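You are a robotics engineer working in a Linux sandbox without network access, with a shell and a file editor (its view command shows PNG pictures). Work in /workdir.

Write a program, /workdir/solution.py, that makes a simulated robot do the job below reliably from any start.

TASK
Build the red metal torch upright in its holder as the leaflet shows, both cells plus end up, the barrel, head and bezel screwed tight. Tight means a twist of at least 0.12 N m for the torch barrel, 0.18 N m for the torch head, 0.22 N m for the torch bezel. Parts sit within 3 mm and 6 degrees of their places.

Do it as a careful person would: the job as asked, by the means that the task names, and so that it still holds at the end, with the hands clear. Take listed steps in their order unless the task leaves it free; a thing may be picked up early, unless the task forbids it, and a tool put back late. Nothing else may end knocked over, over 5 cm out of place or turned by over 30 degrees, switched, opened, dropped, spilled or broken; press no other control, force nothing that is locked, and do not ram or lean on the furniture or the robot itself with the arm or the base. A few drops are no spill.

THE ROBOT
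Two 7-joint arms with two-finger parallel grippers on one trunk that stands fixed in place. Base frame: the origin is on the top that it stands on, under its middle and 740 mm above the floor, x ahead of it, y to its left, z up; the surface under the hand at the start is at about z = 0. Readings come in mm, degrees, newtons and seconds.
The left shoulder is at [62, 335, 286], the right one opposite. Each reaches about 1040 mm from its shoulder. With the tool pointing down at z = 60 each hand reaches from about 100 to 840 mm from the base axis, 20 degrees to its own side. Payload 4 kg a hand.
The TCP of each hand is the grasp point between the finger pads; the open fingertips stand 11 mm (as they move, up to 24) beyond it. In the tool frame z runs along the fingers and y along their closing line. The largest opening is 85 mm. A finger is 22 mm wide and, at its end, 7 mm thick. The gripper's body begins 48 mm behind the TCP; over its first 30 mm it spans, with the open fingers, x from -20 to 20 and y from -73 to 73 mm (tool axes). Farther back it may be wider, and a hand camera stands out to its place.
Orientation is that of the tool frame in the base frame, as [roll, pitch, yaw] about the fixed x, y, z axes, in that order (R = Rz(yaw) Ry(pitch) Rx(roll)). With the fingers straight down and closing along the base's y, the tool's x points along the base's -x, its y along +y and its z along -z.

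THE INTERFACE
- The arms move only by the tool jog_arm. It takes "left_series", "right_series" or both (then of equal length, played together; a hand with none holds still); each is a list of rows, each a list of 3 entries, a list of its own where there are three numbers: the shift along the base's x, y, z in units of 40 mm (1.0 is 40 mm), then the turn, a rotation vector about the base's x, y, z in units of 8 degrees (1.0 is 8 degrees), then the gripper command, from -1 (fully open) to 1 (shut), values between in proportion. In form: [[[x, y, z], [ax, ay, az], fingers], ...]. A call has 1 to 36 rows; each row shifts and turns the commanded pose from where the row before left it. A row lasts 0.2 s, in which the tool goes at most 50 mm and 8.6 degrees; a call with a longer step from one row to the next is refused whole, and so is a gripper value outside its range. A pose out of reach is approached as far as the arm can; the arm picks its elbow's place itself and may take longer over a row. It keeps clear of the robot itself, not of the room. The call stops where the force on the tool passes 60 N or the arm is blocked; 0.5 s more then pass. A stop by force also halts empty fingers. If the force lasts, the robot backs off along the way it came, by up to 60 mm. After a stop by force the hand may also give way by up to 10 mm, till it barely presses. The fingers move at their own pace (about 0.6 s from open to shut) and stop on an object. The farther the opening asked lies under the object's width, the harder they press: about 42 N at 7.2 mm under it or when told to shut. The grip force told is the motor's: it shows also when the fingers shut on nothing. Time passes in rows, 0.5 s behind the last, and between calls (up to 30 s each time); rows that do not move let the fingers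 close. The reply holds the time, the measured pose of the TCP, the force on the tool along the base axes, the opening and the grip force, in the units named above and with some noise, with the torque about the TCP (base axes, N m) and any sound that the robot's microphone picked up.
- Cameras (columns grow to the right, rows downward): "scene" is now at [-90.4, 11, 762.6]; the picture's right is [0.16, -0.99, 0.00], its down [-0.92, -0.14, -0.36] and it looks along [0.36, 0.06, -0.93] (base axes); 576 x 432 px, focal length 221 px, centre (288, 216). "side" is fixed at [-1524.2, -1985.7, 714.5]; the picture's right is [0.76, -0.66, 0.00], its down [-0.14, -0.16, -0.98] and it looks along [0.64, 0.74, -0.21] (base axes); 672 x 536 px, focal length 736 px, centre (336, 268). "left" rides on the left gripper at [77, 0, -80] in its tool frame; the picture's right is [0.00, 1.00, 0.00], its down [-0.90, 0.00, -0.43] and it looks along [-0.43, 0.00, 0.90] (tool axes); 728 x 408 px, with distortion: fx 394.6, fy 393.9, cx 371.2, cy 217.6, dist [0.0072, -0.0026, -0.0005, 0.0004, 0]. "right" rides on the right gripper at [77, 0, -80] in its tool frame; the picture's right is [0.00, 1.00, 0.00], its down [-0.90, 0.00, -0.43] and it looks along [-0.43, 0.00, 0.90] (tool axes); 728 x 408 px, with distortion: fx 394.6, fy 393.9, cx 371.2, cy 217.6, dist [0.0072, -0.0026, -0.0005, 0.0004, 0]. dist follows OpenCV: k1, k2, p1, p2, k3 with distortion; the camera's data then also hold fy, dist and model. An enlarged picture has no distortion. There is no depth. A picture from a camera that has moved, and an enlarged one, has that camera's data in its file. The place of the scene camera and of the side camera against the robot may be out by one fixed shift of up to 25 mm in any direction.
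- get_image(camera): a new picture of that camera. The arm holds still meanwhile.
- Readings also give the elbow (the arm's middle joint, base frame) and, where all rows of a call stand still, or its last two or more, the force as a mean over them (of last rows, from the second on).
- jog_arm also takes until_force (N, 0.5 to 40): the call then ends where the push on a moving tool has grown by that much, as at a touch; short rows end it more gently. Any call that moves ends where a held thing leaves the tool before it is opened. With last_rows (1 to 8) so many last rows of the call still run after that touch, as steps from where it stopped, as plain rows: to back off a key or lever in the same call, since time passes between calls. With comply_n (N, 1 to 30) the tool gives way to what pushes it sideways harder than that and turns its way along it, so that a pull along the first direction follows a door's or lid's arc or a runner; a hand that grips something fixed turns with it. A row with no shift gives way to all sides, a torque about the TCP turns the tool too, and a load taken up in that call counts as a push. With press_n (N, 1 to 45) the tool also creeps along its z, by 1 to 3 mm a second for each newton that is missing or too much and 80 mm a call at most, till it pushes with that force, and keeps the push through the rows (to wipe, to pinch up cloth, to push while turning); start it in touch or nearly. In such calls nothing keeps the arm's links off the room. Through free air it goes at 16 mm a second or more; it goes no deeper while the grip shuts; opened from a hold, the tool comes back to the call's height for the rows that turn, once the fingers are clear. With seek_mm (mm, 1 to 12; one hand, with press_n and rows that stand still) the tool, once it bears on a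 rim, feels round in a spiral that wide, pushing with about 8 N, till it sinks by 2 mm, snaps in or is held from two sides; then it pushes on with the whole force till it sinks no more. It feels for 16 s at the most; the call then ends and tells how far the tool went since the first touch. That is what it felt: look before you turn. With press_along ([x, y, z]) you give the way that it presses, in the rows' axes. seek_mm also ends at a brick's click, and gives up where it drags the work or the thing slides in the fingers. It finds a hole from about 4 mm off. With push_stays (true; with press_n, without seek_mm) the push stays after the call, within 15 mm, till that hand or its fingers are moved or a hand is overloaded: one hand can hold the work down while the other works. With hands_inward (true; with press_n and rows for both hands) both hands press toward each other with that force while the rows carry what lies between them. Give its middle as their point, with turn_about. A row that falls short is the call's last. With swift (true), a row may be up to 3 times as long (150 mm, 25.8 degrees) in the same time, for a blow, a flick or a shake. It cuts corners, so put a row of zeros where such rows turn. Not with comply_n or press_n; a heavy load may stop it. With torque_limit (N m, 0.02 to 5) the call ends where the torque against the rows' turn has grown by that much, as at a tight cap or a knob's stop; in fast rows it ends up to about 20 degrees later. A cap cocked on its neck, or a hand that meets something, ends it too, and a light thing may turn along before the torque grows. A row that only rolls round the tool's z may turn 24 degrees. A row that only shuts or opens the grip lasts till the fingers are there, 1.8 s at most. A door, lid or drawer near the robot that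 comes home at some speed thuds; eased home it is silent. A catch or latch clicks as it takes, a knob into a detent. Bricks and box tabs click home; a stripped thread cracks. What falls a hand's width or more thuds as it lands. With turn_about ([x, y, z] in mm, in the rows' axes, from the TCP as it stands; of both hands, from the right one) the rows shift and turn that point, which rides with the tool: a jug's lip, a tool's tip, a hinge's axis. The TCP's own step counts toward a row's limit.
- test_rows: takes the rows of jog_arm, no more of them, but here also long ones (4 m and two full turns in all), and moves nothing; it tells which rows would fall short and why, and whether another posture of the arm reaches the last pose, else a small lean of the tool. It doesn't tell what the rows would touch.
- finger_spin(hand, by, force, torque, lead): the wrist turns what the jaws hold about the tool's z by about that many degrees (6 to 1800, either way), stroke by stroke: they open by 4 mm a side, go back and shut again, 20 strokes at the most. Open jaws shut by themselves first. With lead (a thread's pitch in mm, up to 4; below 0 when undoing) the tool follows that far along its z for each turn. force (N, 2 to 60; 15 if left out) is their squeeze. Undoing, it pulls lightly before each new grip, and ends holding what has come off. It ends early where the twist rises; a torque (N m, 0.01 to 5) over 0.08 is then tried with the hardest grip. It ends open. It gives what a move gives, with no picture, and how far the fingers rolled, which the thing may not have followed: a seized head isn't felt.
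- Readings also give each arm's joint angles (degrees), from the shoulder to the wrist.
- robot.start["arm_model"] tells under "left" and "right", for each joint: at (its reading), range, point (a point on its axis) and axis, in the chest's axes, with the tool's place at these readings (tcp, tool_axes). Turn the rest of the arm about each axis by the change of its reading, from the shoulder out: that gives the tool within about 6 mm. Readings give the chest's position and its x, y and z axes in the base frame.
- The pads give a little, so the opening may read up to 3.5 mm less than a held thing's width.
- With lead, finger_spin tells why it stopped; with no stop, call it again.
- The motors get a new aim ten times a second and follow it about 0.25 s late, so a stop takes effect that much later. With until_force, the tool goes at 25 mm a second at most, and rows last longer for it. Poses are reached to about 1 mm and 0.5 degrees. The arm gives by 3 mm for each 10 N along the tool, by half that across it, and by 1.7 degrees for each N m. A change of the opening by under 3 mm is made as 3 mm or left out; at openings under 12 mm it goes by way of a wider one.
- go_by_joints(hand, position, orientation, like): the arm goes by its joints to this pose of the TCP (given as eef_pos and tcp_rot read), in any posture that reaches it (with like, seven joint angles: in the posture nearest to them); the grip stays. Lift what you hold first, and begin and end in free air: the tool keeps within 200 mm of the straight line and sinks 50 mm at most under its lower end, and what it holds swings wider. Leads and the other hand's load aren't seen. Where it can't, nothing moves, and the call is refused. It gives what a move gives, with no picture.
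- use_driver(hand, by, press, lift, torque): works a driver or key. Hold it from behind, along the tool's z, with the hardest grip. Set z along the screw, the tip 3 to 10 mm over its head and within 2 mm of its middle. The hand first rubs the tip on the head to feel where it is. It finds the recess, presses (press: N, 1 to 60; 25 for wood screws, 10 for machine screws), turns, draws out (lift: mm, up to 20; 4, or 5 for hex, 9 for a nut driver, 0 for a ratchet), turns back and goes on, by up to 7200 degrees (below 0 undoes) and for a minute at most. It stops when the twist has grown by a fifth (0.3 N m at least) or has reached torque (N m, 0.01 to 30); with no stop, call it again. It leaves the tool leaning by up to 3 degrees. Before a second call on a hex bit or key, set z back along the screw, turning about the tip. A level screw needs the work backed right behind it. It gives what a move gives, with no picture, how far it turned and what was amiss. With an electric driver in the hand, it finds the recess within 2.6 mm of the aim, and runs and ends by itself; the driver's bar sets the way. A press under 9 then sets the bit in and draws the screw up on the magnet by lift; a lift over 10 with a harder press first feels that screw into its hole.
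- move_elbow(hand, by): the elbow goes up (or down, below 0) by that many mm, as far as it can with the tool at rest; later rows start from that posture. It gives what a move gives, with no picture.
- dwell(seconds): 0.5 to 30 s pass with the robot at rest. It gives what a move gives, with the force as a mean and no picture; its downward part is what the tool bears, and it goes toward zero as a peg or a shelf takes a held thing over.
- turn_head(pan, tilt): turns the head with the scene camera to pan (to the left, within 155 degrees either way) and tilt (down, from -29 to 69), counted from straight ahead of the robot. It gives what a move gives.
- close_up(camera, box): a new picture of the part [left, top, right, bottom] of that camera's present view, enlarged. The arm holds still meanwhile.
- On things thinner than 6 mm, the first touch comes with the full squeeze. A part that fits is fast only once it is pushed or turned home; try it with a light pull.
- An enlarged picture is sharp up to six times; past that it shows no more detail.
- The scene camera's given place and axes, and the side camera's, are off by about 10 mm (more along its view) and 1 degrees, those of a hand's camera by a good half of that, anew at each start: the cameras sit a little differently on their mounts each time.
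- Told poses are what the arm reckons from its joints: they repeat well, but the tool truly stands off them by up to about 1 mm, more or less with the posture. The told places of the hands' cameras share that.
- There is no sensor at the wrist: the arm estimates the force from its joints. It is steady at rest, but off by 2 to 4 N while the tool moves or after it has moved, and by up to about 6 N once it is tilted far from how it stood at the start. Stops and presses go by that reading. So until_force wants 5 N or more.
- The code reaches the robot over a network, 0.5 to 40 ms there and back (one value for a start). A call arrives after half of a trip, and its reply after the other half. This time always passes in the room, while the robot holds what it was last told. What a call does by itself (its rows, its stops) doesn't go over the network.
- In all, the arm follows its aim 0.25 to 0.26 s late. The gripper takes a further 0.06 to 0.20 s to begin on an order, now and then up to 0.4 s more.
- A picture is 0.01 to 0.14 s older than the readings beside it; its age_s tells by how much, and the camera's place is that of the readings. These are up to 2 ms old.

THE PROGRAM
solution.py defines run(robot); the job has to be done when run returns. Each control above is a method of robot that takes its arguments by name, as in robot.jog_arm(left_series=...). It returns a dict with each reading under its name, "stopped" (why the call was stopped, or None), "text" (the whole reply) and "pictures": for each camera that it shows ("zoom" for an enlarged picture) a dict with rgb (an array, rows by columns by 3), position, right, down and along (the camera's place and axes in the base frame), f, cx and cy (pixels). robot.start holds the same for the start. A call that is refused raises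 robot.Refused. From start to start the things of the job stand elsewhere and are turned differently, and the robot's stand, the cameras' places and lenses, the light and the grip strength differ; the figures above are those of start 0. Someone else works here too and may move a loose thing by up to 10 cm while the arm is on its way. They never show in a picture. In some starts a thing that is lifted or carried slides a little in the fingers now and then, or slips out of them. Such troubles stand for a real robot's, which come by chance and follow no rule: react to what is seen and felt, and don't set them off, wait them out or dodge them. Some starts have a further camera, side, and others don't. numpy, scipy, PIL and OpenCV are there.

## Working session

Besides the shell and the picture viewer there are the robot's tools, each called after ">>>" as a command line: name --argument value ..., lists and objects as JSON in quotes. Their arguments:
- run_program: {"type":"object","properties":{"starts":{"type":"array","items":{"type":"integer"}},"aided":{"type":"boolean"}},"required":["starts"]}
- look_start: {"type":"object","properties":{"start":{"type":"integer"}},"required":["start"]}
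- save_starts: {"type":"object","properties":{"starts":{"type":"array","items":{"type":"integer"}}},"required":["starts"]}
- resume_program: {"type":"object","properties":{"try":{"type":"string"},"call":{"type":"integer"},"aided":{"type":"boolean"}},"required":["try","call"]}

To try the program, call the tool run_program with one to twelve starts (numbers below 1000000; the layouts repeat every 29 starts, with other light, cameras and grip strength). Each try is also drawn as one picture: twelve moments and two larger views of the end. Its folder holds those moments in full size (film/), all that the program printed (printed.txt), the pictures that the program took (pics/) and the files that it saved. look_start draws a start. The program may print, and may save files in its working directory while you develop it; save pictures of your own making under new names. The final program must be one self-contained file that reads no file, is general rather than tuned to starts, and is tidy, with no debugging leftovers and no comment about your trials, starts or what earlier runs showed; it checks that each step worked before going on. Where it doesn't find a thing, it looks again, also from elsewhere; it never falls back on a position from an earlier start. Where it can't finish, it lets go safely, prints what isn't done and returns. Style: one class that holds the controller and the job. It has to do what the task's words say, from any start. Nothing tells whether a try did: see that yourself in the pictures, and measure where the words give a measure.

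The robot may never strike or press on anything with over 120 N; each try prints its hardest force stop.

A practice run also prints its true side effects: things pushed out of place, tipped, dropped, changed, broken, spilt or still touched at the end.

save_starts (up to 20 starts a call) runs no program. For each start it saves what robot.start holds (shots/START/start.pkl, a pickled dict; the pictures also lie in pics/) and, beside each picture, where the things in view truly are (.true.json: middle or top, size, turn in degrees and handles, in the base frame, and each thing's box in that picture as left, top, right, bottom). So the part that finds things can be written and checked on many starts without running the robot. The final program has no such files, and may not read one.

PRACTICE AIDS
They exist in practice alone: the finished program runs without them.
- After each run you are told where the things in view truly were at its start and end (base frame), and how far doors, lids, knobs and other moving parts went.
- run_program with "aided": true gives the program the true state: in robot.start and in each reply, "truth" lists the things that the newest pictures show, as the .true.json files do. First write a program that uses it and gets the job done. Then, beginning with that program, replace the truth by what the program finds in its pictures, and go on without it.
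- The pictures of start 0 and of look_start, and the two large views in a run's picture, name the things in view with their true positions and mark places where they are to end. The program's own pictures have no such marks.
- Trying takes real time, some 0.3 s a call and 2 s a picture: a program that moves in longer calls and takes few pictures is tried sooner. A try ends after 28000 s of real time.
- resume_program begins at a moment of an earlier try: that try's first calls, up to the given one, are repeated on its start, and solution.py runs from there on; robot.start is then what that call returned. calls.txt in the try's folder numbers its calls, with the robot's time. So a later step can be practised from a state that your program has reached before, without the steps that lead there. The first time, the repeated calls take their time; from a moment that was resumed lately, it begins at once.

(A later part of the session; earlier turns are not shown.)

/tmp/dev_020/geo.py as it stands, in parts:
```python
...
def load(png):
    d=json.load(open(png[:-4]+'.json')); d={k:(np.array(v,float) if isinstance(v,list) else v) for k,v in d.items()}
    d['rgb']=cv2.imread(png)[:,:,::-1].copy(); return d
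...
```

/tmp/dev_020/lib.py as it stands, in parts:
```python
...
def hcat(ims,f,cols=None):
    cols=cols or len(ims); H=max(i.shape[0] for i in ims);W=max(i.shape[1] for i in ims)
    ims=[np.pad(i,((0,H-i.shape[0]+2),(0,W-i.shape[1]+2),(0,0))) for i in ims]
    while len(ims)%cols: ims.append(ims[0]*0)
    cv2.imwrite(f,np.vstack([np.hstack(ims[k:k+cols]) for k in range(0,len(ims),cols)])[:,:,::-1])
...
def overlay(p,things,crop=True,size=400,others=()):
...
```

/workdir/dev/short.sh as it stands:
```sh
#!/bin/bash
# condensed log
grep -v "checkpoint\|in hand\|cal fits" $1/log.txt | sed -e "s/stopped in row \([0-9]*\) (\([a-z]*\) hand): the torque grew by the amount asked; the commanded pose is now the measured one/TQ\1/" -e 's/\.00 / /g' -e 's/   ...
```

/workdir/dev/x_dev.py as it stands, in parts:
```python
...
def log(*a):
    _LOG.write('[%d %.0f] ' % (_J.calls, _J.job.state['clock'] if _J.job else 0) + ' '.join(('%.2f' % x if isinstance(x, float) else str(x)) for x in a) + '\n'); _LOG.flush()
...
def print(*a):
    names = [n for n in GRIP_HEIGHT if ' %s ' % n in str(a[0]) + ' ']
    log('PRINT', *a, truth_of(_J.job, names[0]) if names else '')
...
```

```bash
cd /workdir; dev/short.sh runs/021_start52 250| awk -F'[][ ]' '$2>=653 && $2<=754' | cut -c1-230; echo; dev/short.sh runs/021_start43 250 | grep -v measure | tail -42 | head -24 | cut -c1-230
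```

```text
[653 1027] in place? head [ 1.03 -0.71 -1.19] [([175.0, -330.0], 140.0, -17.0, 0)]
[653 1027] strokes right 48 140 89.16
[656 1032] measure head [-0.75 0.47 -0.7 ] lean 0.0 fit 0.77 like 1.07
[661 1035] measure head [ 0.44 0.34 -0.56] lean 0.0 fit 0.98 like 1.21
[673 1050] stroke 40 120 120.04 twist 0.05 w 45.4 g 39.9 ('p [ 184.6 -337.4 183.5] F [ 1.8 1.3 -0.7] T [-0.12 -0.03 -0.24] w 45.4 g 39.8', None) [([175.0, -330.0], 139.0, -137.0, 0)]
[681 1062] stroke 120 120 240.27 twist -0.04 w 46.7 g 39.3 ('p [ 183.1 -338.6 183. ] F [ 2.9 -0.9 -1.7] T [ 0.14 0.1 -0.29] w 46.7 g 39.4', None) [([175.0, -330.0], 139.0, 103.0, 0)]
[689 1074] stroke 120 120 360.54 twist 0.05 w 46.7 g 39.5 ('p [ 183.8 -338.1 182.5] F [ 1.5 0.4 -1.1] T [-0.17 -0.17 -0.19] w 46.7 g 39.2', None) [([175.0, -330.0], 138.0, -18.0, 0)]
[697 1087] stroke 120 120 480.37 twist 0.23 w 46.7 g 39.5 ('p [ 184.1 -339.2 181.6] F [ 1.8 0.7 -2.2] T [-0.09 0.31 -0.06] w 46.7 g 39.6', None) [([175.0, -330.0], 138.0, -138.0, 0)]
[705 1099] stroke 120 120 600.64 twist 0 w 46.7 g 39.1 ('p [ 183.4 -337.4 180.8] F [ 1.2 0.6 -1.1] T [-0.22 0.23 -0.08] w 46.7 g 39.4', None) [([175.0, -330.0], 137.0, 102.0, 0)]
[713 1112] stroke 120 120 720.46 twist 0.14 w 46.7 g 39.8 ('p [ 183.6 -338.3 180.9] F [ 2. 1.3 -1.3] T [-0.18 0.19 -0.07] w 46.7 g 39.5', None) [([175.0, -330.0], 137.0, -18.0, 0)]
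[721 1126] stroke 120 120 840.24 twist 0.14 w 46.7 g 39.8 ('p [ 184.4 -339.5 180.8] F [ 2.5 0.8 -0.5] T [-0.01 -0.14 -0.15] w 46.7 g 38.9', None) [([175.0, -330.0], 136.0, -138.0, 0)]
[729 1139] stroke 120 120 960.38 twist 0.17 w 46.7 g 39.0 ('p [ 184. -339.7 180.7] F [ 2.1 0.1 -0.9] T [-0.11 0.06 -0.11] w 46.4 g 39.1', None) [([175.0, -330.0], 136.0, 102.0, 0)]
[737 1151] stroke 120 120 1080.40 twist 0.22 w 46.4 g 39.5 ('p [ 184.2 -337.9 180.3] F [ 1.6 1.4 -1.4] T [-0.06 -0.11 -0.08] w 46.4 g 40.0', None) [([175.0, -330.0], 135.0, -18.0, 0)]
[743 1162] !! jog_arm ['stopped in row 7 (right hand): the held thing left the tool; the commanded pose is now the measured one']
[745 1163] stroke 120 120 1135.10 twist -0.12 w 46.1 g 39.4 ('p [ 186.8 -324.9 182.1] F [3.9 0. 0.8] T [-0.19 0.12 -0.23] w 0.0 g 30.0', 'stopped in row 7 (right hand): the held thing left the tool; the commanded pose is now the m
[753 1171] PRINT the head does not sit in the fingers as it should [([168.0, -354.0], 132.0, -31.0, 10)]
[753 1171] strokes right 48 130 91.38

[1665 2062] !! jog_arm ['TQ3']
[1667 2062] stroke 10 110 1823.92 twist -0.12 w 50.8 g 28.6 ('p [ 186.8 -325.4 196.9] F [-2.9 -1.5 0.3] T [ 0.09 -0.29 0.11] w 51.3 g 28.6', 'TQ3') [([175.0, -330.0], 168.0, 176.0, 0)]
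[1673 2068] !! jog_arm ['TQ3']
[1675 2069] stroke 10 110 1832.64 twist -0 w 50.8 g 28.8 ('p [ 186.7 -325.1 196.3] F [-2.4 -2. -0.4] T [ 0.26 -0.09 0.11] w 51.3 g 28.9', 'TQ3') [([175.0, -330.0], 168.0, 175.0, 0)]
[1681 2075] !! jog_arm ['TQ3']
[1683 2076] stroke 10 110 1844.49 twist 0.02 w 50.8 g 28.8 ('p [ 185.1 -326.2 195.9] F [-2. -1.4 -0.9] T [ 0.02 -0.04 0.14] w 51.3 g 28.4', 'TQ3') [([175.0, -330.0], 168.0, 175.0, 0)]
[1689 2081] !! jog_arm ['TQ3']
[1691 2082] stroke 10 110 1855.36 twist -0.02 w 50.8 g 28.5 ('p [ 185.2 -326. 196.4] F [-4.1 -1.8 -0.3] T [ 0.23 -0.24 0.19] w 51.3 g 28.3', 'TQ3') [([175.0, -330.0], 168.0, 177.0, 0)]
[1697 2088] !! jog_arm ['TQ3']
[1699 2089] stroke 10 110 1867.21 twist -0.12 w 50.8 g 28.9 ('p [ 187.3 -326.4 197.1] F [-1.9 -0.9 1.6] T [ 0.07 -0.13 0.08] w 51.3 g 29.2', 'TQ3') [([175.0, -330.0], 168.0, 176.0, 0)]
[1715 2110] PRINT the bezel does not sit in the fingers as it should [([145.0, -342.0], 162.0, 178.0, 11)]
[1715 2110] strokes right 48 130 95.78
[1720 2114] PRINT the bezel is not where it was [([150.0, -340.0], 164.0, 178.0, 10)]
[1720 2114] strokes right 48 140 93.70
[1725 2117] PRINT the bezel is not where it was [([150.0, -340.0], 164.0, 178.0, 10)]
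[1725 2117] strokes right 48 130 91.47
[1730 2121] PRINT the bezel is not where it was [([150.0, -340.0], 164.0, 178.0, 10)]
[1730 2121] strokes right 48 140 94.71
[1735 2124] PRINT the bezel is not where it was [([150.0, -340.0], 164.0, 178.0, 10)]
[1735 2124] strokes right 48 140 94.38
[1740 2126] PRINT the bezel is not where it was [([150.0, -340.0], 164.0, 178.0, 10)]
[1740 2126] strokes right 36 90 94.75
[1745 2130] PRINT the bezel is not where it was [([150.0, -340.0], 164.0, 178.0, 10)]
[1745 2130] strokes right 48 130 92.21
```

View /workdir/runs/021_start52/film.png

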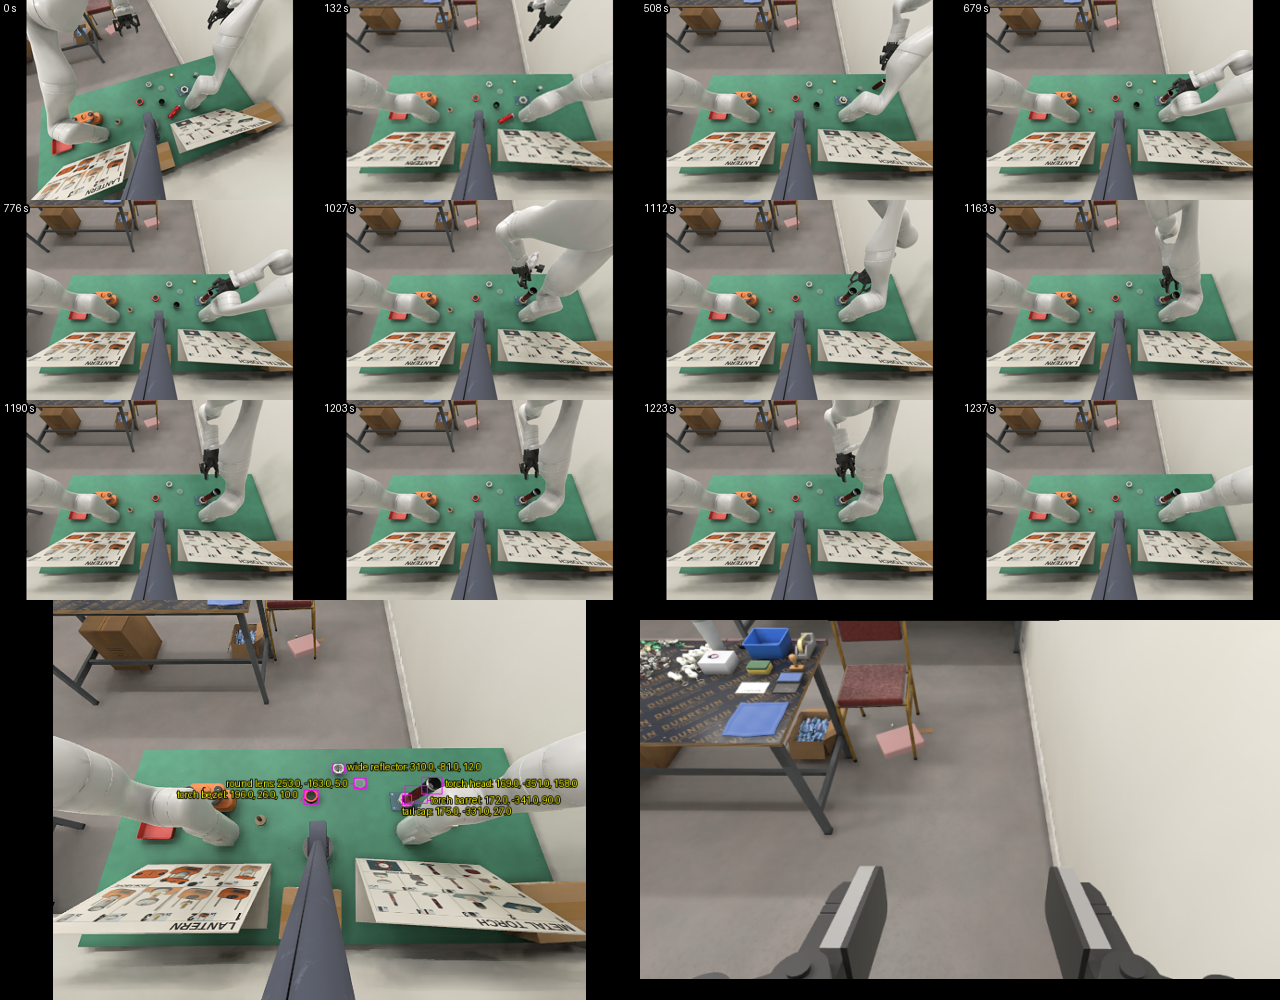

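```bash
cd /workdir; cat > dev/strokes.py <<'EOF'
import re, sys
for run in sys.argv[1:]:
    name, rows, first = None, [], None
    def flush():
        if rows: print(run[-7:], name, ' '.join(rows[:9]))
    for l in open(run + '/log.txt'):
        m = re.search(r'in place\? (\w+).*\(\[.*?\], ([-\d.]+), ([-\d.]+), (\d+)\)', l)
        if m and m.group(1) in ('barrel', 'head', 'bezel'):
            flush(); name, rows, first = m.group(1), [], float(m.group(3))
        m = re.search(r'strokes (\w+) (\S+)', l)
        if m: name += '/' + m.group(2) if name.count('/') < 1 else ''
        m = re.search(r'stroke \S+ \S+ (\S+) twist (\S+) .*?g (\S+) .*\(\[.*?\], ([-\d.]+), ([-\d.]+), (\d+)\)', l)
        if m and (float(m.group(1)) > 1000 or 'stopped' in l):
            rows.append('%d:%+d%s%s' % (float(m.group(1)), (first - float(m.group(5)) + 180) % 360 - 180, 'T' if 'torque grew' in l else '(%s)' % m.group(2), '' if m.group(6) == '0' else 'L' + m.group(6)))
    flush()
EOF
python3 dev/strokes.py runs/021_start{30,32,41,43,46,52,56,31,37,44,50,55}; for s in 41 56 46 30; do echo == $s; grep -n "PRINT\|!!" runs/021_start$s/log.txt | grep -v "torque grew\|get tight" | head -7 | cut -c1-220; done
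```

```text
start30 barrel/0 1079:-3(0.33) 1091:-3T 1102:-5T 1112:-2T 1121:-3T 1130:-4T 1142:-3T 1151:-3T 1162:-2T
start30 head/0 1080:+2(0.18) 1104:+27T 1120:+28T 1142:+29T 1164:+30T 1187:+33T 1191:+28T 1207:+29T 1226:+32T
start32 barrel/0 1080:-8(0.10) 1104:-2T 1224:+2(0.20) 1244:+0T 1253:-3T 1297:-1T 1416:+2(0.36) 1535:+2(0.10) 1655:+2(0.14)
start32 head/0 1079:-1(0.08) 1123:+14T 1164:+15T 1173:+15T 1183:+16T 1193:+14T 1206:+15T 1215:+17T 1224:+15T
start32 bezel/0 1080:-9(0.27) 1119:+13T 1238:+19(0.33) 1263:+15T 1280:+18T 1299:+18T 1320:+18T 1340:+18T 1359:+18T
start41 barrel/36 1080:+0(0.11) 1091:-1T 1211:+2(0.24) 1229:+1T 1236:-3T 1316:-1T 1352:+0T 1374:-1T 1443:-5T
start41 head/36 1079:-1(0.01) 1084:-2T 1094:-3T 1123:-1T 1144:-1T 1165:-2T 1170:-4T 1184:-4T 1195:-5T
start43 barrel/36 1082:-1(-0.04) 1112:-1T 1129:+0T 1145:+0T 1160:-1T 1280:+2(0.01) 1294:-1T 1311:-1T 1343:-2T
start43 head/36 1022:-60(-0.00) 1101:+15(0.32) 1109:+18T 1123:+17T 1133:+18T 1145:+19T 1154:+20T 1165:+20T 1183:+23T
start43 bezel/48 1080:-9(0.04) 1093:-10T 1123:+15T 1140:+13T 1154:+14T 1164:+14T 1176:+13T 1203:+18T 1218:+19T
start46 barrel/0 1080:-1(0.22) 1150:-1T 1163:-3T 1283:+3(0.27)
start46 head/0 1080:-6(0.10) 1103:+14T 1127:+15T 1150:+18T 1170:+18T 1174:+13T 1201:+18T 1205:+15T 1232:+18T
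start52 barrel/36 1080:-5(0.08) 1103:+0T 1112:-1T 1120:-1T 1141:+2T 1261:+3(0.24) 1263:-4T 1382:+3(0.12) 1384:-3T
start52 head/48 1080:+1(0.22) 1135:+15(-0.12)L11
start56 barrel/36 1080:-1(0.22) 1092:-2T 1134:-2T 1200:-3T 1300:+1T 1320:+1T 1333:-1T 1443:-2T 1563:+3(0.21)
start31 barrel/0 1079:-3(0.18) 1097:-4T 1117:-2T 1138:+0T 1144:-3T 1156:-3T 1164:-4T 1177:-2T 1186:-3T
start37 barrel/36 1081:+0(0.21) 1095:+0T 1101:-4T 1116:-2T 1126:-2T 1146:+0T 1152:-3T 1167:-1T 1185:+0T
start44 barrel/0 1079:-1(0.23) 1086:-3T 1098:-2T 1107:-3T 1119:-5T 1129:-5T 1139:-4T 1151:-4T 1170:-1T
start50 barrel/0 1080:-2(0.11) 1088:-3T 1104:-3T 1125:-1T 1144:+1T 1155:-1T 1166:-2T 1177:-2T 1185:-4T
start55 barrel/36 1080:-1(0.18) 1089:-2T 1100:-3T 1112:-4T 1121:-3T 1130:-2T 1142:-4T 1153:-2T 1184:+0T
== 41
34:[172 399] !! jog_arm ['stopped in row 5 (left hand): the held thing left the tool; the commanded pose is now the measured one']
35:[174 400] PRINT the barrel has slipped out of the fingers [([249.0, 219.0], 0.0, -68.0, 1)]
137:[605 937] PRINT go_by_joints was refused: it found no way there; nothing moved 
169:[699 1073] !! jog_arm ['stopped in row 3 (right hand): it sank and bears again, or is held from two sides; the commanded pose is now the measured one']
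195:[779 1184] PRINT the arm has no room left to turn the head [([175.0, 380.0], 139.0, -65.0, 0)]
202:[810 1223] PRINT the arm has no room left to turn the head [([175.0, 380.0], 138.0, 53.0, 0)]
208:[834 1248] PRINT the arm has no room left to turn the head [([175.0, 380.0], 137.0, -67.0, 0)]
== 56
76:[357 598] PRINT the cell does not sit in the fingers as it should [([8.0, 440.0], 0.0, 59.0, 0), ([347.0, 439.0], 0.0, 175.0, 0)]
81:[371 629] PRINT there is less room round the cell than it seemed [([8.0, 440.0], 0.0, 59.0, 0), ([349.0, 438.0], 0.0, 176.0, 0)]
105:[445 734] PRINT go_by_joints was refused: it found no way there; nothing moved 
144:[570 893] PRINT the arm has no room left to turn the head [([175.0, 280.0], 139.0, 79.0, 0)]
151:[601 931] PRINT the arm has no room left to turn the head [([175.0, 280.0], 138.0, -161.0, 0)]
156:[610 938] PRINT the head has moved [([175.0, 280.0], 138.0, -161.0, 0)]
161:[619 944] PRINT the head has moved [([175.0, 280.0], 138.0, -161.0, 0)]
== 46
31:[145 321] PRINT the barrel is not where it was [([26.0, 695.0], 0.0, -45.0, 0)]
36:[158 343] PRINT the barrel is not where it was [([26.0, 695.0], 0.0, -45.0, 0)]
78:[327 562] !! go_by_joints ['heard: thud', 'stopped (left hand): the held thing left the tool; the commanded pose is now the measured one']
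79:[327 562] PRINT the left arm was stopped: stopped (left hand): the held thing left the tool; the commanded pose is now the measured one 
80:[327 562] PRINT the left arm was stopped: stopped (left hand): the held thing left the tool; the commanded pose is now the measured one 
280:[1048 1406] PRINT the head is not where it was [([175.0, 580.0], 135.0, -49.0, 0)]
284:[1053 1408] PRINT the head is not where it was [([175.0, 580.0], 135.0, -49.0, 0)]
== 30
25:[135 301] !! jog_arm ['stopped in row 6 (left hand): the held thing left the tool; the commanded pose is now the measured one']
26:[137 302] PRINT the barrel has slipped out of the fingers [([259.0, 42.0], -7.0, 164.0, 90)]
42:[195 411] PRINT the barrel is not where it was [([152.0, -136.0], 0.0, -145.0, 0)]
1957:[7520 6795] PRINT the head is not where it was [([125.0, -20.0], 135.0, 141.0, 0)]
```

```bash
cd /workdir; dev/short.sh runs/021_start41 250| awk -F'[][ ]' '$2>=685 && $2<=1030' | grep -v "measure\|!! jog_arm ..TQ" | sed -e "s/('p.*g [0-9.]*', //" -e 's/\[(\[175.0, 380.0\],/(/' | cut -c1-170 | head -60
```

```text
[698 1069] lowered led [175.51 377.68 144.73] p [183.7 373.2 175.4] F [-1.1 1.8 2.1] T [-0.33 -0.08 0.17] w 28.7 g 17.5
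[700 1074] lowered led [174.55 380.48 139.45] p [183. 375.7 170. ] F [-0.4 0.1 5. ] T [-0.3 -0.18 0.12] w 28.7 g 17.4
[705 1077] in place? led [ 0.18 -0.49 2.37] ( 139.0, 51.0, 5)]
[712 1097] study led [176.04 378.22 142.47] [ 0.11 -0.14 2.47] lean 5.0 fit 0.96 like 1.51 ( 139.0, 51.0, 5)]
[712 1097] plan head left 24 23.03 60.54 seat
[730 1127] gripped head p [293.6 404. 46.2] F [-1.3 -3.4 2.2] T [ 0.6 -0.47 0.28] w 46.1 g 30.8
[743 1141] lowered head [175.08 381.87 140.14] p [176. 385.3 185.9] F [ 0.8 -2.2 1.8] T [ 0.3 -0.08 0.14] w 46.1 g 31.0
[748 1144] in place? head [-0.6 -1.96 -1.22] ( 140.0, 174.0, 0)]
[748 1144] strokes left 36 170 64.85
[768 1169] stroke 70 120 119.98 twist -0 w 46.1 g 30.7 None) ( 139.0, 55.0, 0)]
[776 1182] stroke 120 120 240.13 twist 0.05 w 46.1 g 30.5 None) ( 139.0, -65.0, 0)]
[779 1184] PRINT the arm has no room left to turn the head ( 139.0, -65.0, 0)]
[779 1184] strokes left 36 170 68.57
[799 1208] stroke 70 120 360.02 twist -0.03 w 46.1 g 30.4 None) ( 138.0, 174.0, 0)]
[807 1221] stroke 120 120 479.92 twist 0.02 w 46.1 g 30.5 None) ( 138.0, 53.0, 0)]
[810 1223] PRINT the arm has no room left to turn the head ( 138.0, 53.0, 0)]
[810 1223] strokes left 36 170 65.34
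[831 1246] stroke 70 120 599.90 twist 0.13 w 45.6 g 30.3 None) ( 137.0, -67.0, 0)]
[834 1248] PRINT the arm has no room left to turn the head ( 137.0, -67.0, 0)]
[834 1248] strokes left 36 160 71.69
[854 1270] stroke 80 120 719.92 twist 0.16 w 45.2 g 30.6 None) ( 137.0, 174.0, 0)]
[862 1282] stroke 120 120 839.90 twist 0.12 w 45.2 g 30.8 None) ( 136.0, 54.0, 0)]
[870 1294] stroke 120 120 959.61 twist 0.02 w 45.2 g 30.3 None) ( 136.0, -66.0, 0)]
[878 1306] stroke 120 120 1079.65 twist 0.01 w 45.2 g 30.6 None) ( 135.0, 175.0, 0)]
[886 1315] stroke 120 120 1084.48 twist 0.01 w 45.2 g 30.5 'TQ3') ( 135.0, 176.0, 0)]
[894 1322] stroke 50 120 1094.96 twist -0.04 w 45.6 g 30.6 'TQ3') ( 135.0, 177.0, 0)]
[901 1328] stroke 50 120 1123.08 twist 0.05 w 46.4 g 30.5 'TQ5') ( 135.0, 175.0, 0)]
[909 1337] stroke 80 120 1144.04 twist -0 w 46.8 g 30.8 'TQ4') ( 135.0, 175.0, 0)]
[917 1345] stroke 50 120 1165.86 twist 0.03 w 46.8 g 30.9 'TQ4') ( 135.0, 176.0, 0)]
[924 1350] stroke 50 120 1170.92 twist 0.01 w 46.1 g 31.0 'TQ3') ( 135.0, 178.0, 0)]
[932 1357] stroke 50 120 1184.40 twist 0.06 w 46.1 g 30.6 'TQ4') ( 135.0, 178.0, 0)]
[940 1364] stroke 50 120 1195.30 twist 0.06 w 45.6 g 30.5 'TQ3') ( 135.0, 179.0, 0)]
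[948 1371] stroke 50 120 1204.01 twist -0.01 w 45.2 g 30.4 'TQ3') ( 135.0, 179.0, 0)]
[955 1377] stroke 50 120 1214.01 twist -0.05 w 45.2 g 30.6 'TQ3') ( 135.0, 175.0, 0)]
[963 1384] stroke 50 120 1226.15 twist -0.05 w 46.1 g 30.9 'TQ4') ( 135.0, 179.0, 0)]
[971 1391] stroke 50 120 1236.66 twist 0.04 w 45.2 g 30.3 'TQ3') ( 135.0, 179.0, 0)]
[978 1397] stroke 50 120 1253.91 twist -0.01 w 46.4 g 31.2 'TQ4') ( 135.0, 178.0, 0)]
[986 1404] stroke 50 120 1274.51 twist 0.01 w 46.8 g 30.5 'TQ4') ( 135.0, 176.0, 0)]
[994 1412] stroke 50 120 1293.93 twist -0.01 w 46.8 g 31.3 'TQ4') ( 135.0, 175.0, 0)]
[1002 1418] stroke 50 120 1306.64 twist -0.11 w 46.1 g 30.6 'TQ4') ( 135.0, 178.0, 0)]
[1010 1425] stroke 50 120 1316.32 twist -0.07 w 45.2 g 30.0 'TQ3') ( 135.0, 180.0, 0)]
[1018 1433] stroke 50 120 1336.30 twist -0.02 w 46.4 g 30.9 'TQ4') ( 135.0, 175.0, 0)]
[1026 1440] stroke 50 120 1354.86 twist -0.01 w 46.8 g 30.6 'TQ3') ( 135.0, 174.0, 0)]
```

```bash
cd /workdir; dev/short.sh runs/021_start56 250| awk -F'[][ ]' '$2>=520 && $2<=700' | grep -v "!! jog_arm ..TQ" | sed -e "s/('p.*g [0-9.]*', //" -e 's/\[(\[175.0, 280.0\],/(/' | cut -c1-150 | head -40
```

```text
[525 843] measure led [0.24 0.24 0.36] lean 0.0 fit 0.80 like 1.69
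[534 854] lowered head [174.49 280.03 139.15] p [177.6 281.9 184.9] F [ 1.6 3. -0.1] T [-0.4 0.19 0.03] w 46.0 g 23.3
[538 857] measure head [0.91 1.17 0.07] lean 2.7 fit 0.94 like 0.32
[539 857] in place? head [0.91 1.17 0.07] ( 140.0, -41.0, 0)]
[539 857] strokes left 36 170 65.88
[542 862] measure head [-0.93 0.43 -0.85] lean 0.0 fit 0.88 like 0.55
[547 865] measure head [ 0.19 -0.07 -0.42] lean 0.0 fit 0.86 like 0.72
[559 880] stroke 80 120 120.31 twist -0.12 w 46.5 g 25.4 None) ( 139.0, -161.0, 0)]
[567 892] stroke 120 120 240.48 twist -0 w 46.5 g 25.2 None) ( 139.0, 79.0, 0)]
[570 893] PRINT the arm has no room left to turn the head ( 139.0, 79.0, 0)]
[570 893] strokes left 36 160 70.24
[573 897] measure head [ 0.02 -0. -1.21] lean 0.0 fit 0.88 like 0.63
[578 900] measure head [ 0.41 -0.14 -0.13] lean 0.0 fit 0.55 like 0.41
[590 915] stroke 80 120 360.62 twist -0.08 w 46.5 g 24.3 None) ( 138.0, -41.0, 0)]
[598 929] stroke 120 120 480.45 twist -0.13 w 46.5 g 25.5 None) ( 138.0, -161.0, 0)]
[601 931] PRINT the arm has no room left to turn the head ( 138.0, -161.0, 0)]
[601 931] strokes left 36 160 69.90
[604 935] measure head [ 1.37 -0.72 -0.41] lean 0.0 fit 0.63 like 0.37
[609 938] measure head [-1.26 0.53 -0.33] lean 0.0 fit 0.52 like 0.40
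[610 938] PRINT the head has moved ( 138.0, -161.0, 0)]
[610 938] strokes left 36 170 68.95
[613 941] measure head [ 0.05 0.18 -0.37] lean 0.0 fit 0.65 like 0.39
[618 944] measure head [-1.3 0.26 -0.48] lean 0.0 fit 0.52 like 0.36
[619 944] PRINT the head has moved ( 138.0, -161.0, 0)]
[619 944] strokes left 36 160 68.11
[622 947] measure head [ 0.14 -0.28 -0.19] lean 0.0 fit 0.61 like 0.46
[627 950] measure head [-1.65 0.13 -0.36] lean 0.0 fit 0.52 like 0.27
[628 950] PRINT the head has moved ( 138.0, -161.0, 0)]
[628 950] strokes left 36 170 72.93
[631 954] measure head [-0.16 0.27 -0.41] lean 0.0 fit 0.62 like 0.36
[636 957] measure head [-1.17 0.26 -0.18] lean 0.0 fit 0.51 like 0.21
[637 957] PRINT the head has moved ( 138.0, -161.0, 0)]
[637 957] strokes left 36 130 77.03
[640 962] measure head [-0.01 0.55 -0.25] lean 0.0 fit 0.61 like 0.22
[645 966] measure head [-0.85 -1.14 -0.29] lean 0.0 fit 0.51 like 0.16
[646 966] PRINT the head has moved ( 138.0, -161.0, 0)]
[646 966] strokes left 36 170 71.02
[649 970] measure head [-0.08 -0.64 -0.33] lean 0.0 fit 0.62 like 0.32
[653 973] measure head [-1.07 0.39 -0.27] lean 0.0 fit 0.52 like 0.40
[654 973] PRINT the head has moved ( 138.0, -161.0, 0)]
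```

```bash
cd /workdir; dev/short.sh runs/021_start32 250| grep -v "stroke \|TQ" | sed -e "s/ F \[.*\] T \[[^]]*\]//" | awk '/home\?/{n++} n==1' | cut -c1-200 | head -60
```

```text
[371 602] home? [ 0.91 0.39 -2.23] 0.66
[371 602] plan cell right 0 39 11.38 seat
[379 617] measure cell [-1.49 -1.95 -0.3 ] lean 0.0 fit 0.87 like 1.87
[384 621] measure cell [-0.86 -0.25 -0.93] lean 0.0 fit 0.77 like 1.52
[388 628] gripped cell p [187.7 253.9 63.7] w 25.9 g 22.0
[394 632] measure barrel [-1.99 -0.38 -0.09] lean 0.0 fit 0.75 like 0.97
[403 648] lowered cell [174.21 -19.47 106.09] p [174.1 -19.5 169.6] w 25.9 g 22.6
[407 652] measure cell [ 0.72 1.75 -2.49] lean 1.5 fit 0.66 like -1.06
[408 652] in place? cell [ 0.72 1.75 -2.49] [([175.0, -20.0], 39.0, 54.0, 0), ([250.0, 229.0], 0.0, 103.0, 0)]
[408 652] plan cell right 0 39 7.90 seat
[411 656] measure cell [-0.43 -0.46 -0.32] lean 0.0 fit 0.82 like 1.85
[416 659] measure cell [-0.23 -0.33 -0.78] lean 0.0 fit 0.79 like 1.52
[421 667] gripped cell p [248.5 229. 62.9] w 25.9 g 21.8
[427 672] measure barrel [-0.9 0.28 0.3 ] lean 0.0 fit 0.68 like 1.07
[436 687] lowered cell [174.63 -19.21 106.09] p [174.6 -19.1 169.6] w 25.9 g 21.3
[440 692] measure cell [-3.17 0.73 -0.52] lean 3.1 fit 0.94 like 1.68
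[441 692] in place? cell [-3.17 0.73 -0.52] [([175.0, -20.0], 39.0, 54.0, 0), ([176.0, -20.0], 89.0, 75.0, 0)]
[441 692] plan led left 0 4.50 8.68 seat
[449 706] measure led [1.38 0.73 1.1 ] lean 0.0 fit 1 like 1.31
[454 709] measure led [ 0.3 -0.37 0.69] lean 0.0 fit 1 like 1.26
[459 718] gripped led p [ 139. -111.5 29. ] w 28.7 g 21.3
[466 723] PRINT the led has slid in the fingers [([201.0, 23.0], 168.0, -177.0, 0)]
[473 738] set down led [248.7 88.2 4.09] p [248.7 88.2 32.9] w 28.7 g 21.3
[475 740] plan led right 0 4.50 9.93 seat
[483 754] measure led [ 0.16 -1.48 1.39] lean 0.0 fit 1 like 1.21
[488 757] measure led [-0.31 0.3 0.81] lean 0.0 fit 1 like 1.39
[493 766] gripped led p [248.4 86. 28.8] w 29.0 g 21.4
[500 771] measure barrel [-1.95 -0.07 0.22] lean 0.0 fit 0.76 like 0.18
[509 780] lowered led [174.86 -19.56 142.39] p [174.9 -19.5 171.2] w 28.7 g 20.4
[513 784] measure led [-0.28 -0.19 3.79] lean 0.6 fit 0.99 like 1.38
[514 784] in place? led [-0.28 -0.19 3.79] [([175.0, -20.0], 142.0, -151.0, 1)]
[522 799] study led [173.58 -19.74 144.24] [-0.38 0.09 4.24] lean 1.0 fit 1 like 1.29 [([175.0, -20.0], 142.0, -151.0, 1)]
[522 799] plan led right 0 4.50 6.78 seat
[525 804] measure led [-0.14 -0.04 0.11] lean 0.0 fit 1 like 1.35
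[530 812] measure led [ 0.36 -0.33 0.41] lean 0.0 fit 1 like 1.23
[534 819] gripped led p [173.4 -19.6 173. ] w 29.0 g 21.3
[538 823] !! go_by_joints ['heard: thud']
[540 823] PRINT the led has slid in the fingers [([152.0, 24.0], 169.0, -151.0, 24)]
[547 838] set down led [247.97 88.04 3.59] p [247.9 87.9 32.4] w 29.0 g 21.0
[549 840] plan led right 0 4.50 8.72 seat
[552 845] measure led [ 0.64 -2.47 1.07] lean 0.0 fit 1 like 1.13
[557 849] measure led [0.11 0.02 0.66] lean 0.0 fit 0.98 like 1.76
[562 857] gripped led p [248.2 85.5 28.1] w 28.7 g 20.6
[569 862] measure barrel [ 1.56 -1.66 -0.02] lean 0.0 fit 0.53 like 0.44
[572 866] measure barrel [ 3.27 0.08 -0.15] lean 0.0 fit 0.37 like -0.06
[575 872] measure barrel [-1.97 -3.11 -0.04] lean 0.0 fit 0.53 like 0.69
[584 881] lowered led [173.56 -21.99 146.59] p [173.6 -22.1 175.4] w 28.7 g 20.5
[585 898] sought (None, ["right joints allow a turn about the tool's z of: [70.0, -360.0]", 'the right tool went since the first touch: [-1.7, -1.2, -0.2]']) [172.14 -23.69 144.89] p [172.1 -23.8 173.
[587 901] lowered led [171.93 -24.32 144.69] p [171.9 -24.5 173.5] w 28.7 g 20.8
[589 902] PRINT the led does not go into its place [([174.0, -26.0], 159.0, 165.0, 1)]
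[598 919] set down led [ 264. -104.47 -0.81] p [ 264.1 -104.5 28. ] w 28.7 g 20.5
[600 922] plan led right 0 4.50 6.24 seat
[603 924] measure led [-1.8 -2.61 1.58] lean 0.0 fit 1 like 1.09
[608 928] measure led [-0.29 -0.08 0.96] lean 0.0 fit 1 like 1.06
[613 936] gripped led p [ 261.3 -107.7 28.6] w 28.7 g 20.7
[620 942] measure barrel [-2.06 -0.17 -0.39] lean 0.0 fit 0.77 like 0.71
[626 948] lowered led [174.83 -19.41 140.09] p [174.7 -19.5 168.9] w 28.7 g 21.6
[630 952] measure led [-0.17 0.55 1.67] lean 0.5 fit 1 like 1.28
[631 952] in place? led [-0.17 0.55 1.67] [([175.0, -20.0], 140.0, 118.0, 0)]
[631 952] plan head left 0 21 12.17 seat
```

```bash
cd /workdir; cat dev/lib.py; python3 - <<'EOF'
import re, glob, collections, numpy as np
d = collections.defaultdict(list)
for f in sorted(glob.glob('runs/021_*/log.txt')):
    seen=collections.Counter()
    for l in open(f):
        m = re.search(r'\[(\d+) .*measure (\w+) .* lean (\S+) fit (\S+) like (\S+)', l)
        if m:
            k = m.group(2) + ('_lying' if float(m.group(3)) > 45 else ''); seen[k]+=1
            if seen[k] < 14: d[k].append((float(m.group(4)), float(m.group(5)), f[14:16], m.group(1)))
for k, v in d.items():
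    a = np.array([x[:2] for x in v]); print(k, len(v), 'fit pct', np.percentile(a[:,0],[5,25,50,75]).round(2), 'like', np.percentile(a[:,1],[5,25,50,75]).round(2), ' low:', ' '.join('%s@%s:%.2f/%.1f' % (x[2], x[3], x[0], x[1]) for x in sorted(v)[:9]))
EOF
```

```text
import glob, pickle, sys, time
open('/tmp/all.py','w').write(''.join(open(f).read() for f in sorted(glob.glob('/workdir/dev/p[0-9]*.py'))))
exec(compile(open('/tmp/all.py').read(),'/tmp/all.py','exec'))
sys.path.insert(0,'/workdir/dev'); import geo, os
if os.path.exists('/tmp/a.png'): os.remove('/tmp/a.png')
def log(*a): pass
def keep(*a): pass
np.set_printoptions(precision=2, suppress=True, linewidth=170)
def corrected(told,c): return Record(**{**vars(told),'told':told,'at':told.at+told.axes@c[:3],'axes':told.axes@Rotation.from_rotvec(c[3:],degrees=True).as_matrix()})
def recorrect(p,c):
    q=Record(**vars(p)); k=corrected(p.told,np.array(c,float)); q.at=k.at;q.axes=k.axes; return q
def back(p,uv,z):
    d=np.c_[(uv-p.centre)/p.focal,np.ones(len(uv))]@p.axes.T
    return p.at+d*((z-p.at[2])/d[:,2:])
def hcat(ims,f,cols=None):
    cols=cols or len(ims); H=max(i.shape[0] for i in ims);W=max(i.shape[1] for i in ims)
    ims=[np.pad(i,((0,H-i.shape[0]+2),(0,W-i.shape[1]+2),(0,0))) for i in ims]
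    while len(ims)%cols: ims.append(ims[0]*0)
    cv2.imwrite(f,np.vstack([np.hstack(ims[k:k+cols]) for k in range(0,len(ims),cols)])[:,:,::-1])
def plane(p,O,U,V,ur,vr,s,g=5,gamma=.6):
    O,U,V=map(lambda a:np.array(a,float),(O,U,V))
    u,v=np.meshgrid(np.arange(ur[0],ur[1],s),np.arange(vr[1],vr[0],-s))
    im=sample(p.rgb,project(p,O+u[...,None]*U+v[...,None]*V))
    im=(255*(im/255.)**gamma).astype(np.uint8); ov=im.copy()
    for a in np.arange(np.ceil(ur[0]/g)*g,ur[1],g): x=int(round((a-ur[0])/s)); cv2.line(ov,(x,0),(x,im.shape[0]),(255,0,255),1)
    for a in np.arange(np.ceil(vr[0]/g)*g,vr[1],g): y=int(round((vr[1]-a)/s)); cv2.line(ov,(0,y),(im.shape[1],y),(255,0,255),1)
    im=cv2.addWeighted(im,.7,ov,.3,0)
    for a in np.arange(np.ceil(ur[0]/g/2)*g*2,ur[1],g*2): cv2.putText(im,'%d'%a,(int((a-ur[0])/s)-8,10),0,.35,(255,255,0))
    for a in np.arange(np.ceil(vr[0]/g/2)*g*2,vr[1],g*2): cv2.putText(im,'%d'%a,(0,int((vr[1]-a)/s)+3),0,.35,(255,255,0))
    return im
SHORT={'barrel peg':'peg','led holder':'led','round cell':'cell','round lens':'lens','tail cap':'cap','torch barrel':'barrel','torch bezel':'bezel','torch head':'head','wide reflector':'reflector','holder':'holder'}
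def from_truth(t,name=None):
    n=SHORT[name or t['name']]; c=np.array(t['centre'],float); R=turns(UP,t.get('yaw',0)+(30 if n=='cap' else 0))
    R2=R@turns([0,1,0],t.get('tilt',0))
    if t.get('tilt',0)>45: return Record(name=n,at=c-HEIGHT[n]/2*R2[:,2],R=R2)
    return Record(name=n,at=c*[1,1,0]+(UP*8 if n=='barrel' else 0),R=R)
def overlay(p,things,crop=True,size=400,others=()):
    im=(255*(p.rgb/255.)**.7).astype(np.uint8); U=[]
    for t in things:
        P,_=edges(t,p,others); uv=project(p,P@t.R.T+t.at); U.append(uv)
    if crop:
        uv=np.vstack(U); c=(uv.max(0)+uv.min(0))/2; s=size/((uv.max(0)-uv.min(0)).max()*1.25)
        im=cv2.warpAffine(im,np.c_[s*np.eye(2),size/2-s*c],(size,size),flags=cv2.INTER_CUBIC); U=[s*(u-c)+size/2 for u in U]
    for uv in U:
        for u,v in uv: cv2.circle(im,(int(u*16),int(v*16)),14,(255,0,255),-1,cv2.LINE_AA,4)
    if things and hasattr(things[0],'fit'): cv2.putText(im,'%s %.2f'%(things[0].name,things[0].fit),(3,14),0,.5,(255,255,0))
    return im
DATA={9:'008_start9',14:'007_start14',8:'007_start8',2:'007_start2',**{s:'010_start%d'%s for s in (0,3,11,15,17,21,23,27)}}
def views(s):
    v=pickle.load(open(f'/workdir/runs/{DATA[s]}/views.pkl','rb')); return v if isinstance(v,list) else v[0]
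def true_things(s):
    T=[from_truth(t) for t in geo.truth(s) if t['name'] in SHORT]
    sh={8:400,17:600,27:300,15:50,12:400,26:400}
    return T
HOLDER={9:(175,-20),14:(175,-320),8:(175,380),2:(175,-20),0:(175,-20),3:(175,-20),11:(175,-20),15:(175,30),17:(175,580),21:(125,20),23:(175,-320),27:(175,280)}
def true_things(s):
    return [from_truth(t) for t in geo.truth(s) if t['name'] in SHORT]+[thing_at('holder',(*HOLDER[s],0))]
def show(p,found):
    im=p.rgb.copy()
    for t in found:
        P,_=edges(t,p); uv=project(p,P@t.R.T+t.at)
        for u in uv[::3]: cv2.circle(im,tuple(int(a) for a in u),0,(255,0,255),-1)
        u=project(p,on_axis(t,1)); cv2.putText(im,'%s %.1f %d'%(t.name,t.fit,t.score/100),(int(u[0])+10,int(u[1])-16),0,.4,(255,255,0))
    return im
def job(s):
    j=TorchJob(Record(start=geo.start(s))); j.stood=np.vstack([j.robot_balls(h) for h in HANDS]+[[*MAST[2][:3],70]]); j.views=views(s); return j
def plan_view(j,T=()):
    H=((j.bulk<=-CELL)*(np.arange(j.bulk.shape[2])+1)).max(2)*8
    im=cv2.applyColorMap(np.uint8(H*.9),cv2.COLORMAP_JET)[:,:,::-1].copy(); im[H==0]=(30,90,60)
    for l in j.leaflets: im[leaflet_distance(BENCH+UP,l)<0]=200
    im[cylinder_distance(BENCH+UP*5,j.fixed)<0]=0
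    im[cylinder_distance(BENCH+UP*6,j.solids())<0]=(255,255,0)
    px=lambda p:(int((p[1]+1000)/4),int((p[0]+360)/4))
    cv2.rectangle(im,px(j.room[0]),px(j.room[1]),(255,0,255)); return im[::-1,::-1].copy()
import zlib, base64
def rd(*a): return ''
def load_cp(f):
    g={}; exec(open(f).read(),g); d,extra,calls=pickle.loads(zlib.decompress(base64.b64decode(g['CHECKPOINT'])))
    j=TorchJob.__new__(TorchJob); vars(j).update(d); j.robot=None; j.views=[]
    j.bulk=np.float32(ndimage.distance_transform_edt(~j.bulk,(CELL,CELL,2*CELL)))-CELL
    return j
def kept(run,ks=None,size=300,cols=5,name=None):
    ims=[]
    for f in sorted(glob.glob(glob.glob('/workdir/runs/%s*'%run)[0]+'/k*.pkl')):
        k=int(f[-7:-4]); p,T,c,tag=pickle.load(open(f,'rb'))
        if (ks is None or c in ks) and (name is None or T[0].name==name):
            im=overlay(p,T,size=size,others=tag); cv2.putText(im,'k%d call %d'%(k,c),(3,30),0,.5,(255,255,0)); ims.append(im)
    hcat(ims,'/tmp/a.png',min(cols,len(ims)))
def kload(run,call):
    for f in sorted(glob.glob(glob.glob('/workdir/runs/%s*'%run)[0]+'/k*.pkl')):
        p,T,c,tag=pickle.load(open(f,'rb'))
        if c==call: return p,T[0],tag
cap 49 fit pct [0.82 0.9  0.95 0.98] like [0.96 1.08 1.14 1.24]  low: 32@63:0.79/0.9 32@68:0.81/1.4 44@76:0.82/1.4 46@76:0.83/1.1 44@71:0.84/1.3 56@73:0.86/1.2 31@69:0.86/1.4 32@92:0.87/1.1 50@78:0.88/0.9
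holder 12 fit pct [0.77 0.8  0.82 0.84] like [1.89 1.93 1.94 1.98]  low: 43@91:0.76/1.9 55@86:0.78/1.9 37@89:0.79/1.9 46@87:0.80/1.9 32@79:0.80/2.0 31@80:0.81/2.0 50@89:0.83/1.9 41@90:0.83/1.9 30@90:0.83/2.0
barrel_lying 30 fit pct [0.72 0.75 0.84 0.91] like [1.75 1.84 1.9  1.96]  low: 46@118:0.55/1.9 50@124:0.71/1.9 30@163:0.73/1.9 46@113:0.73/2.0 50@119:0.73/2.0 37@126:0.74/1.8 44@116:0.74/1.9 50@163:0.75/1.8 56@126:0.76/1.9
barrel 147 fit pct [0.52 0.66 0.74 0.82] like [-0.66 -0.26  0.84  1.18]  low: 32@572:0.37/-0.1 55@1415:0.39/1.4 56@196:0.46/1.5 46@143:0.47/-0.6 50@209:0.50/-0.4 44@149:0.50/-0.4 46@156:0.52/-0.4 30@193:0.52/-0.3 44@162:0.52/-0.2
cell 53 fit pct [0.59 0.77 0.82 0.94] like [-1.16  1.63  1.8   1.98]  low: 56@404:0.14/-1.1 43@698:0.54/-1.2 52@506:0.57/1.6 52@552:0.61/-1.2 32@407:0.66/-1.1 46@359:0.67/-1.2 43@667:0.68/1.7 56@379:0.73/1.4 56@374:0.75/1.6
led 37 fit pct [0.9 1.  1.  1. ] like [1.02 1.22 1.33 1.45]  low: 41@672:0.64/2.0 56@525:0.80/1.7 46@489:0.93/1.4 56@470:0.94/1.6 41@736:0.95/1.6 56@499:0.98/1.6 32@557:0.98/1.8 52@639:0.99/1.0 32@513:0.99/1.4
head 85 fit pct [0.21 0.52 0.66 0.9 ] like [-0.58  0.27  0.64  0.91]  low: 52@771:0.19/-0.6 52@786:0.20/-0.7 52@781:0.20/-0.6 52@776:0.21/-0.6 52@761:0.21/-0.6 52@790:0.21/-0.6 52@766:0.23/-0.6 52@756:0.25/-0.3 46@1046:0.40/0.9
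reflector 8 fit pct [0.86 0.98 0.98 0.99] like [1.51 1.88 1.96 2.  ]  low: 43@1098:0.81/2.0 43@1072:0.96/2.1 43@1048:0.98/1.3 32@2378:0.98/2.0 32@2351:0.99/1.9 43@1043:0.99/2.0 32@2328:0.99/2.0 32@2323:1.00/1.8
lens 8 fit pct [0.84 0.92 0.94 0.98] like [0.97 1.28 1.74 2.11]  low: 32@2366:0.80/2.0 32@2361:0.91/2.1 43@1130:0.92/1.4 43@1110:0.94/1.4 43@1081:0.95/2.1 32@2390:0.97/1.0 32@2411:1.00/0.9 43@1086:1.00/2.1
bezel 19 fit pct [0.18 0.22 0.76 0.92] like [-0.88 -0.62  1.32  1.68]  low: 43@1718:0.15/-0.6 43@1748:0.18/-0.5 43@1753:0.19/-0.5 43@1743:0.20/-0.6 43@1728:0.21/-0.9 43@1723:0.23/-0.8 43@1733:0.24/-0.9 43@1738:0.25/-0.8 32@2394:0.57/1.6
cell_lying 4 fit pct [0.54 0.63 0.7  0.75] like [0.42 0.52 0.62 0.69]  low: 46@395:0.52/0.7 46@390:0.67/0.8 46@427:0.74/0.6 46@432:0.79/0.4
```

```bash
cd /workdir; grep "in hand" runs/021_start32/log.txt | awk -F'[][ ]' '$2>=455 && $2<=570' | cut -c1-120; cat > /tmp/v.py <<'EOF'
exec(open('/workdir/dev/lib.py').read())
ims=[]
for f in sorted(glob.glob('/workdir/runs/021_start32/k*.pkl')):
    p,T,c,tag=pickle.load(open(f,'rb'))
    if c in (440,460,462,465,500,513,535,537,539,569):
        im=cv2.resize((255*(p.rgb/255.)**.7).astype(np.uint8),(400,224)); cv2.putText(im,'%d %s'%(c,T[0].name),(3,16),0,.5,(255,255,0)); ims.append(im)
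hcat(ims,'/tmp/a.png',3)
EOF
python3 /tmp/v.py
```

```text
[460 718]    in hand [-0.32 -0.14 -0.81] [-0.01 -0.67 -0.  ] fit 0.91 28.70
[462 720]    in hand [-0.08 -0.03  0.16] [-0.01  0.16 -0.  ] fit 0.90 28.70
[465 723]    in hand [ 0.66  0.35 -0.23] [-0.03 -0.44 -0.  ] fit 0.36 28.70
[494 766]    in hand [ 0.4  -1.21 -1.31] [ 0.02 -0.02 -0.  ] fit 0.95 29.00
[496 768]    in hand [ 0.03  0.   -0.15] [0.03 0.09 0.  ] fit 0.96 29.00
[499 771]    in hand [ 0.25 -0.21 -0.32] [ 0.09  0.14 -0.  ] fit 0.95 28.70
[504 774]    in hand [ 0.23 -0.05 -0.01] [0.09 0.15 0.  ] fit 0.95 28.70
[535 819]    in hand [-0.24  1.49  0.09] [ 0.07 -1.05  0.  ] fit 0.96 29.00
[537 821]    in hand [ 0.66 -0.18  0.17] [ 0.06 -0.24  0.  ] fit 0.96 29.00
[539 823]    in hand [ 0.13 -0.18 -0.63] [ 0.05 -0.66  0.  ] fit 0.31 29.00
[563 857]    in hand [ 0.54 -0.18 -1.8 ] [ 0.01 -0.38  0.  ] fit 0.93 28.70
[565 859]    in hand [-0.01 -0.05 -0.83] [0.02 0.21 0.  ] fit 0.94 28.70
[568 862]    in hand [-0.05 -0.05 -0.47] [0.03 0.07 0.  ] fit 0.95 28.70
```

View /tmp/a.png

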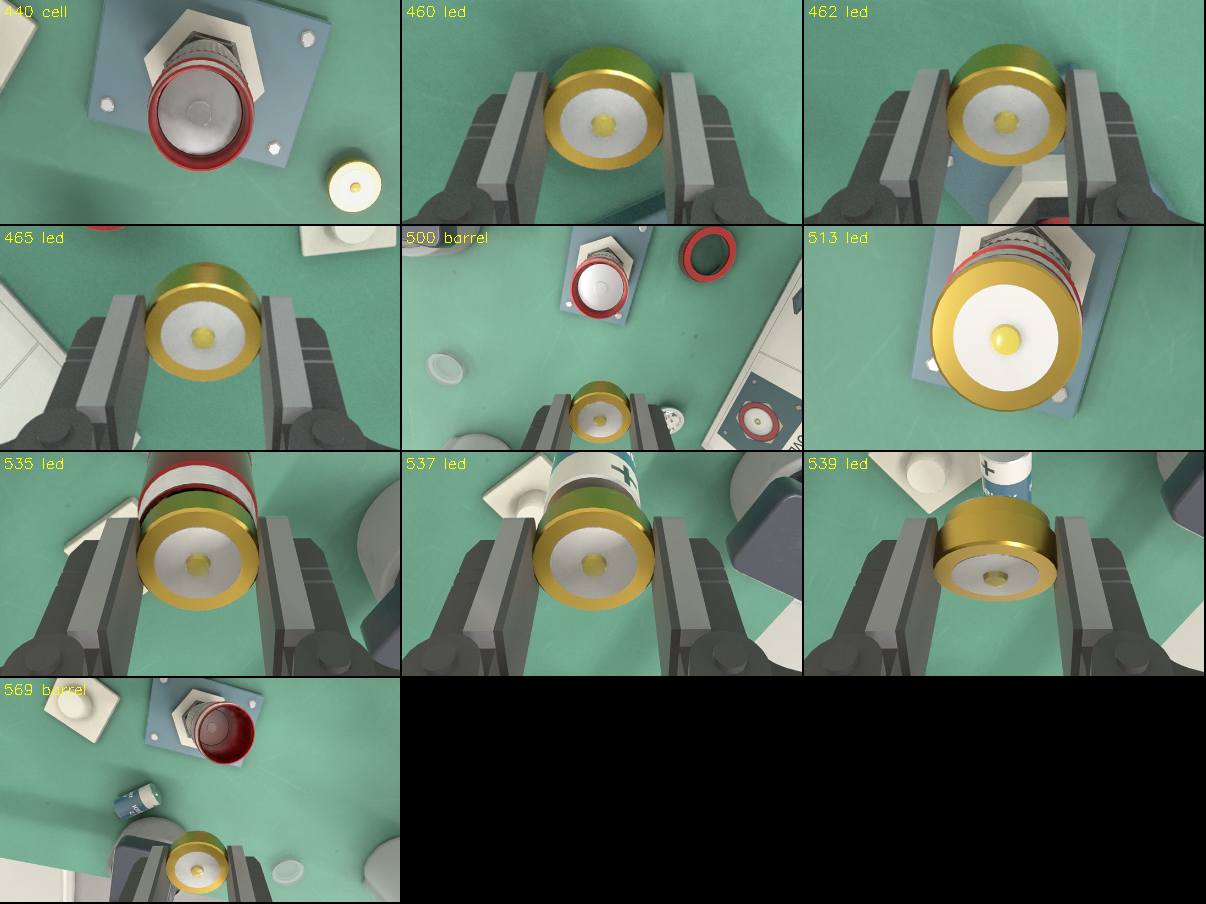

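```bash
cd /workdir; cat >> dev/lib.py <<'EOF'
_idx={}
def kget(run,call):
    d=glob.glob('/workdir/runs/%s*'%run)[0]; fs=sorted(glob.glob(d+'/k*.pkl'),key=lambda f:int(f.split('/k')[-1][:-4]))
    lo,hi=0,len(fs)-1
    while lo<hi:
        mid=(lo+hi)//2
        if pickle.load(open(fs[mid],'rb'))[2]<call: lo=mid+1
        else: hi=mid
    p,T,c,tag=pickle.load(open(fs[lo],'rb')); return p,T[0],tag
def kshow(items,size=300,cols=4):
    ims=[]
    for run,call in items:
        p,t,tag=kget(run,call); im=overlay(p,[t],size=size,others=tag); cv2.putText(im,'%s@%d'%(run[-2:],call),(3,30),0,.5,(255,255,0)); ims.append(im)
    hcat(ims,'/tmp/a.png',cols)
EOF
cat > /tmp/v.py <<'EOF'
exec(open('/workdir/dev/lib.py').read())
kshow([('021_start%d'%s,c) for s,c in ((56,196),(46,143),(50,209),(44,149),(30,193),(55,1415),(32,575),(32,500),(56,609),(56,618),(46,1046),(32,2394))],320)
EOF
python3 /tmp/v.py
```

```text
(no output)
```

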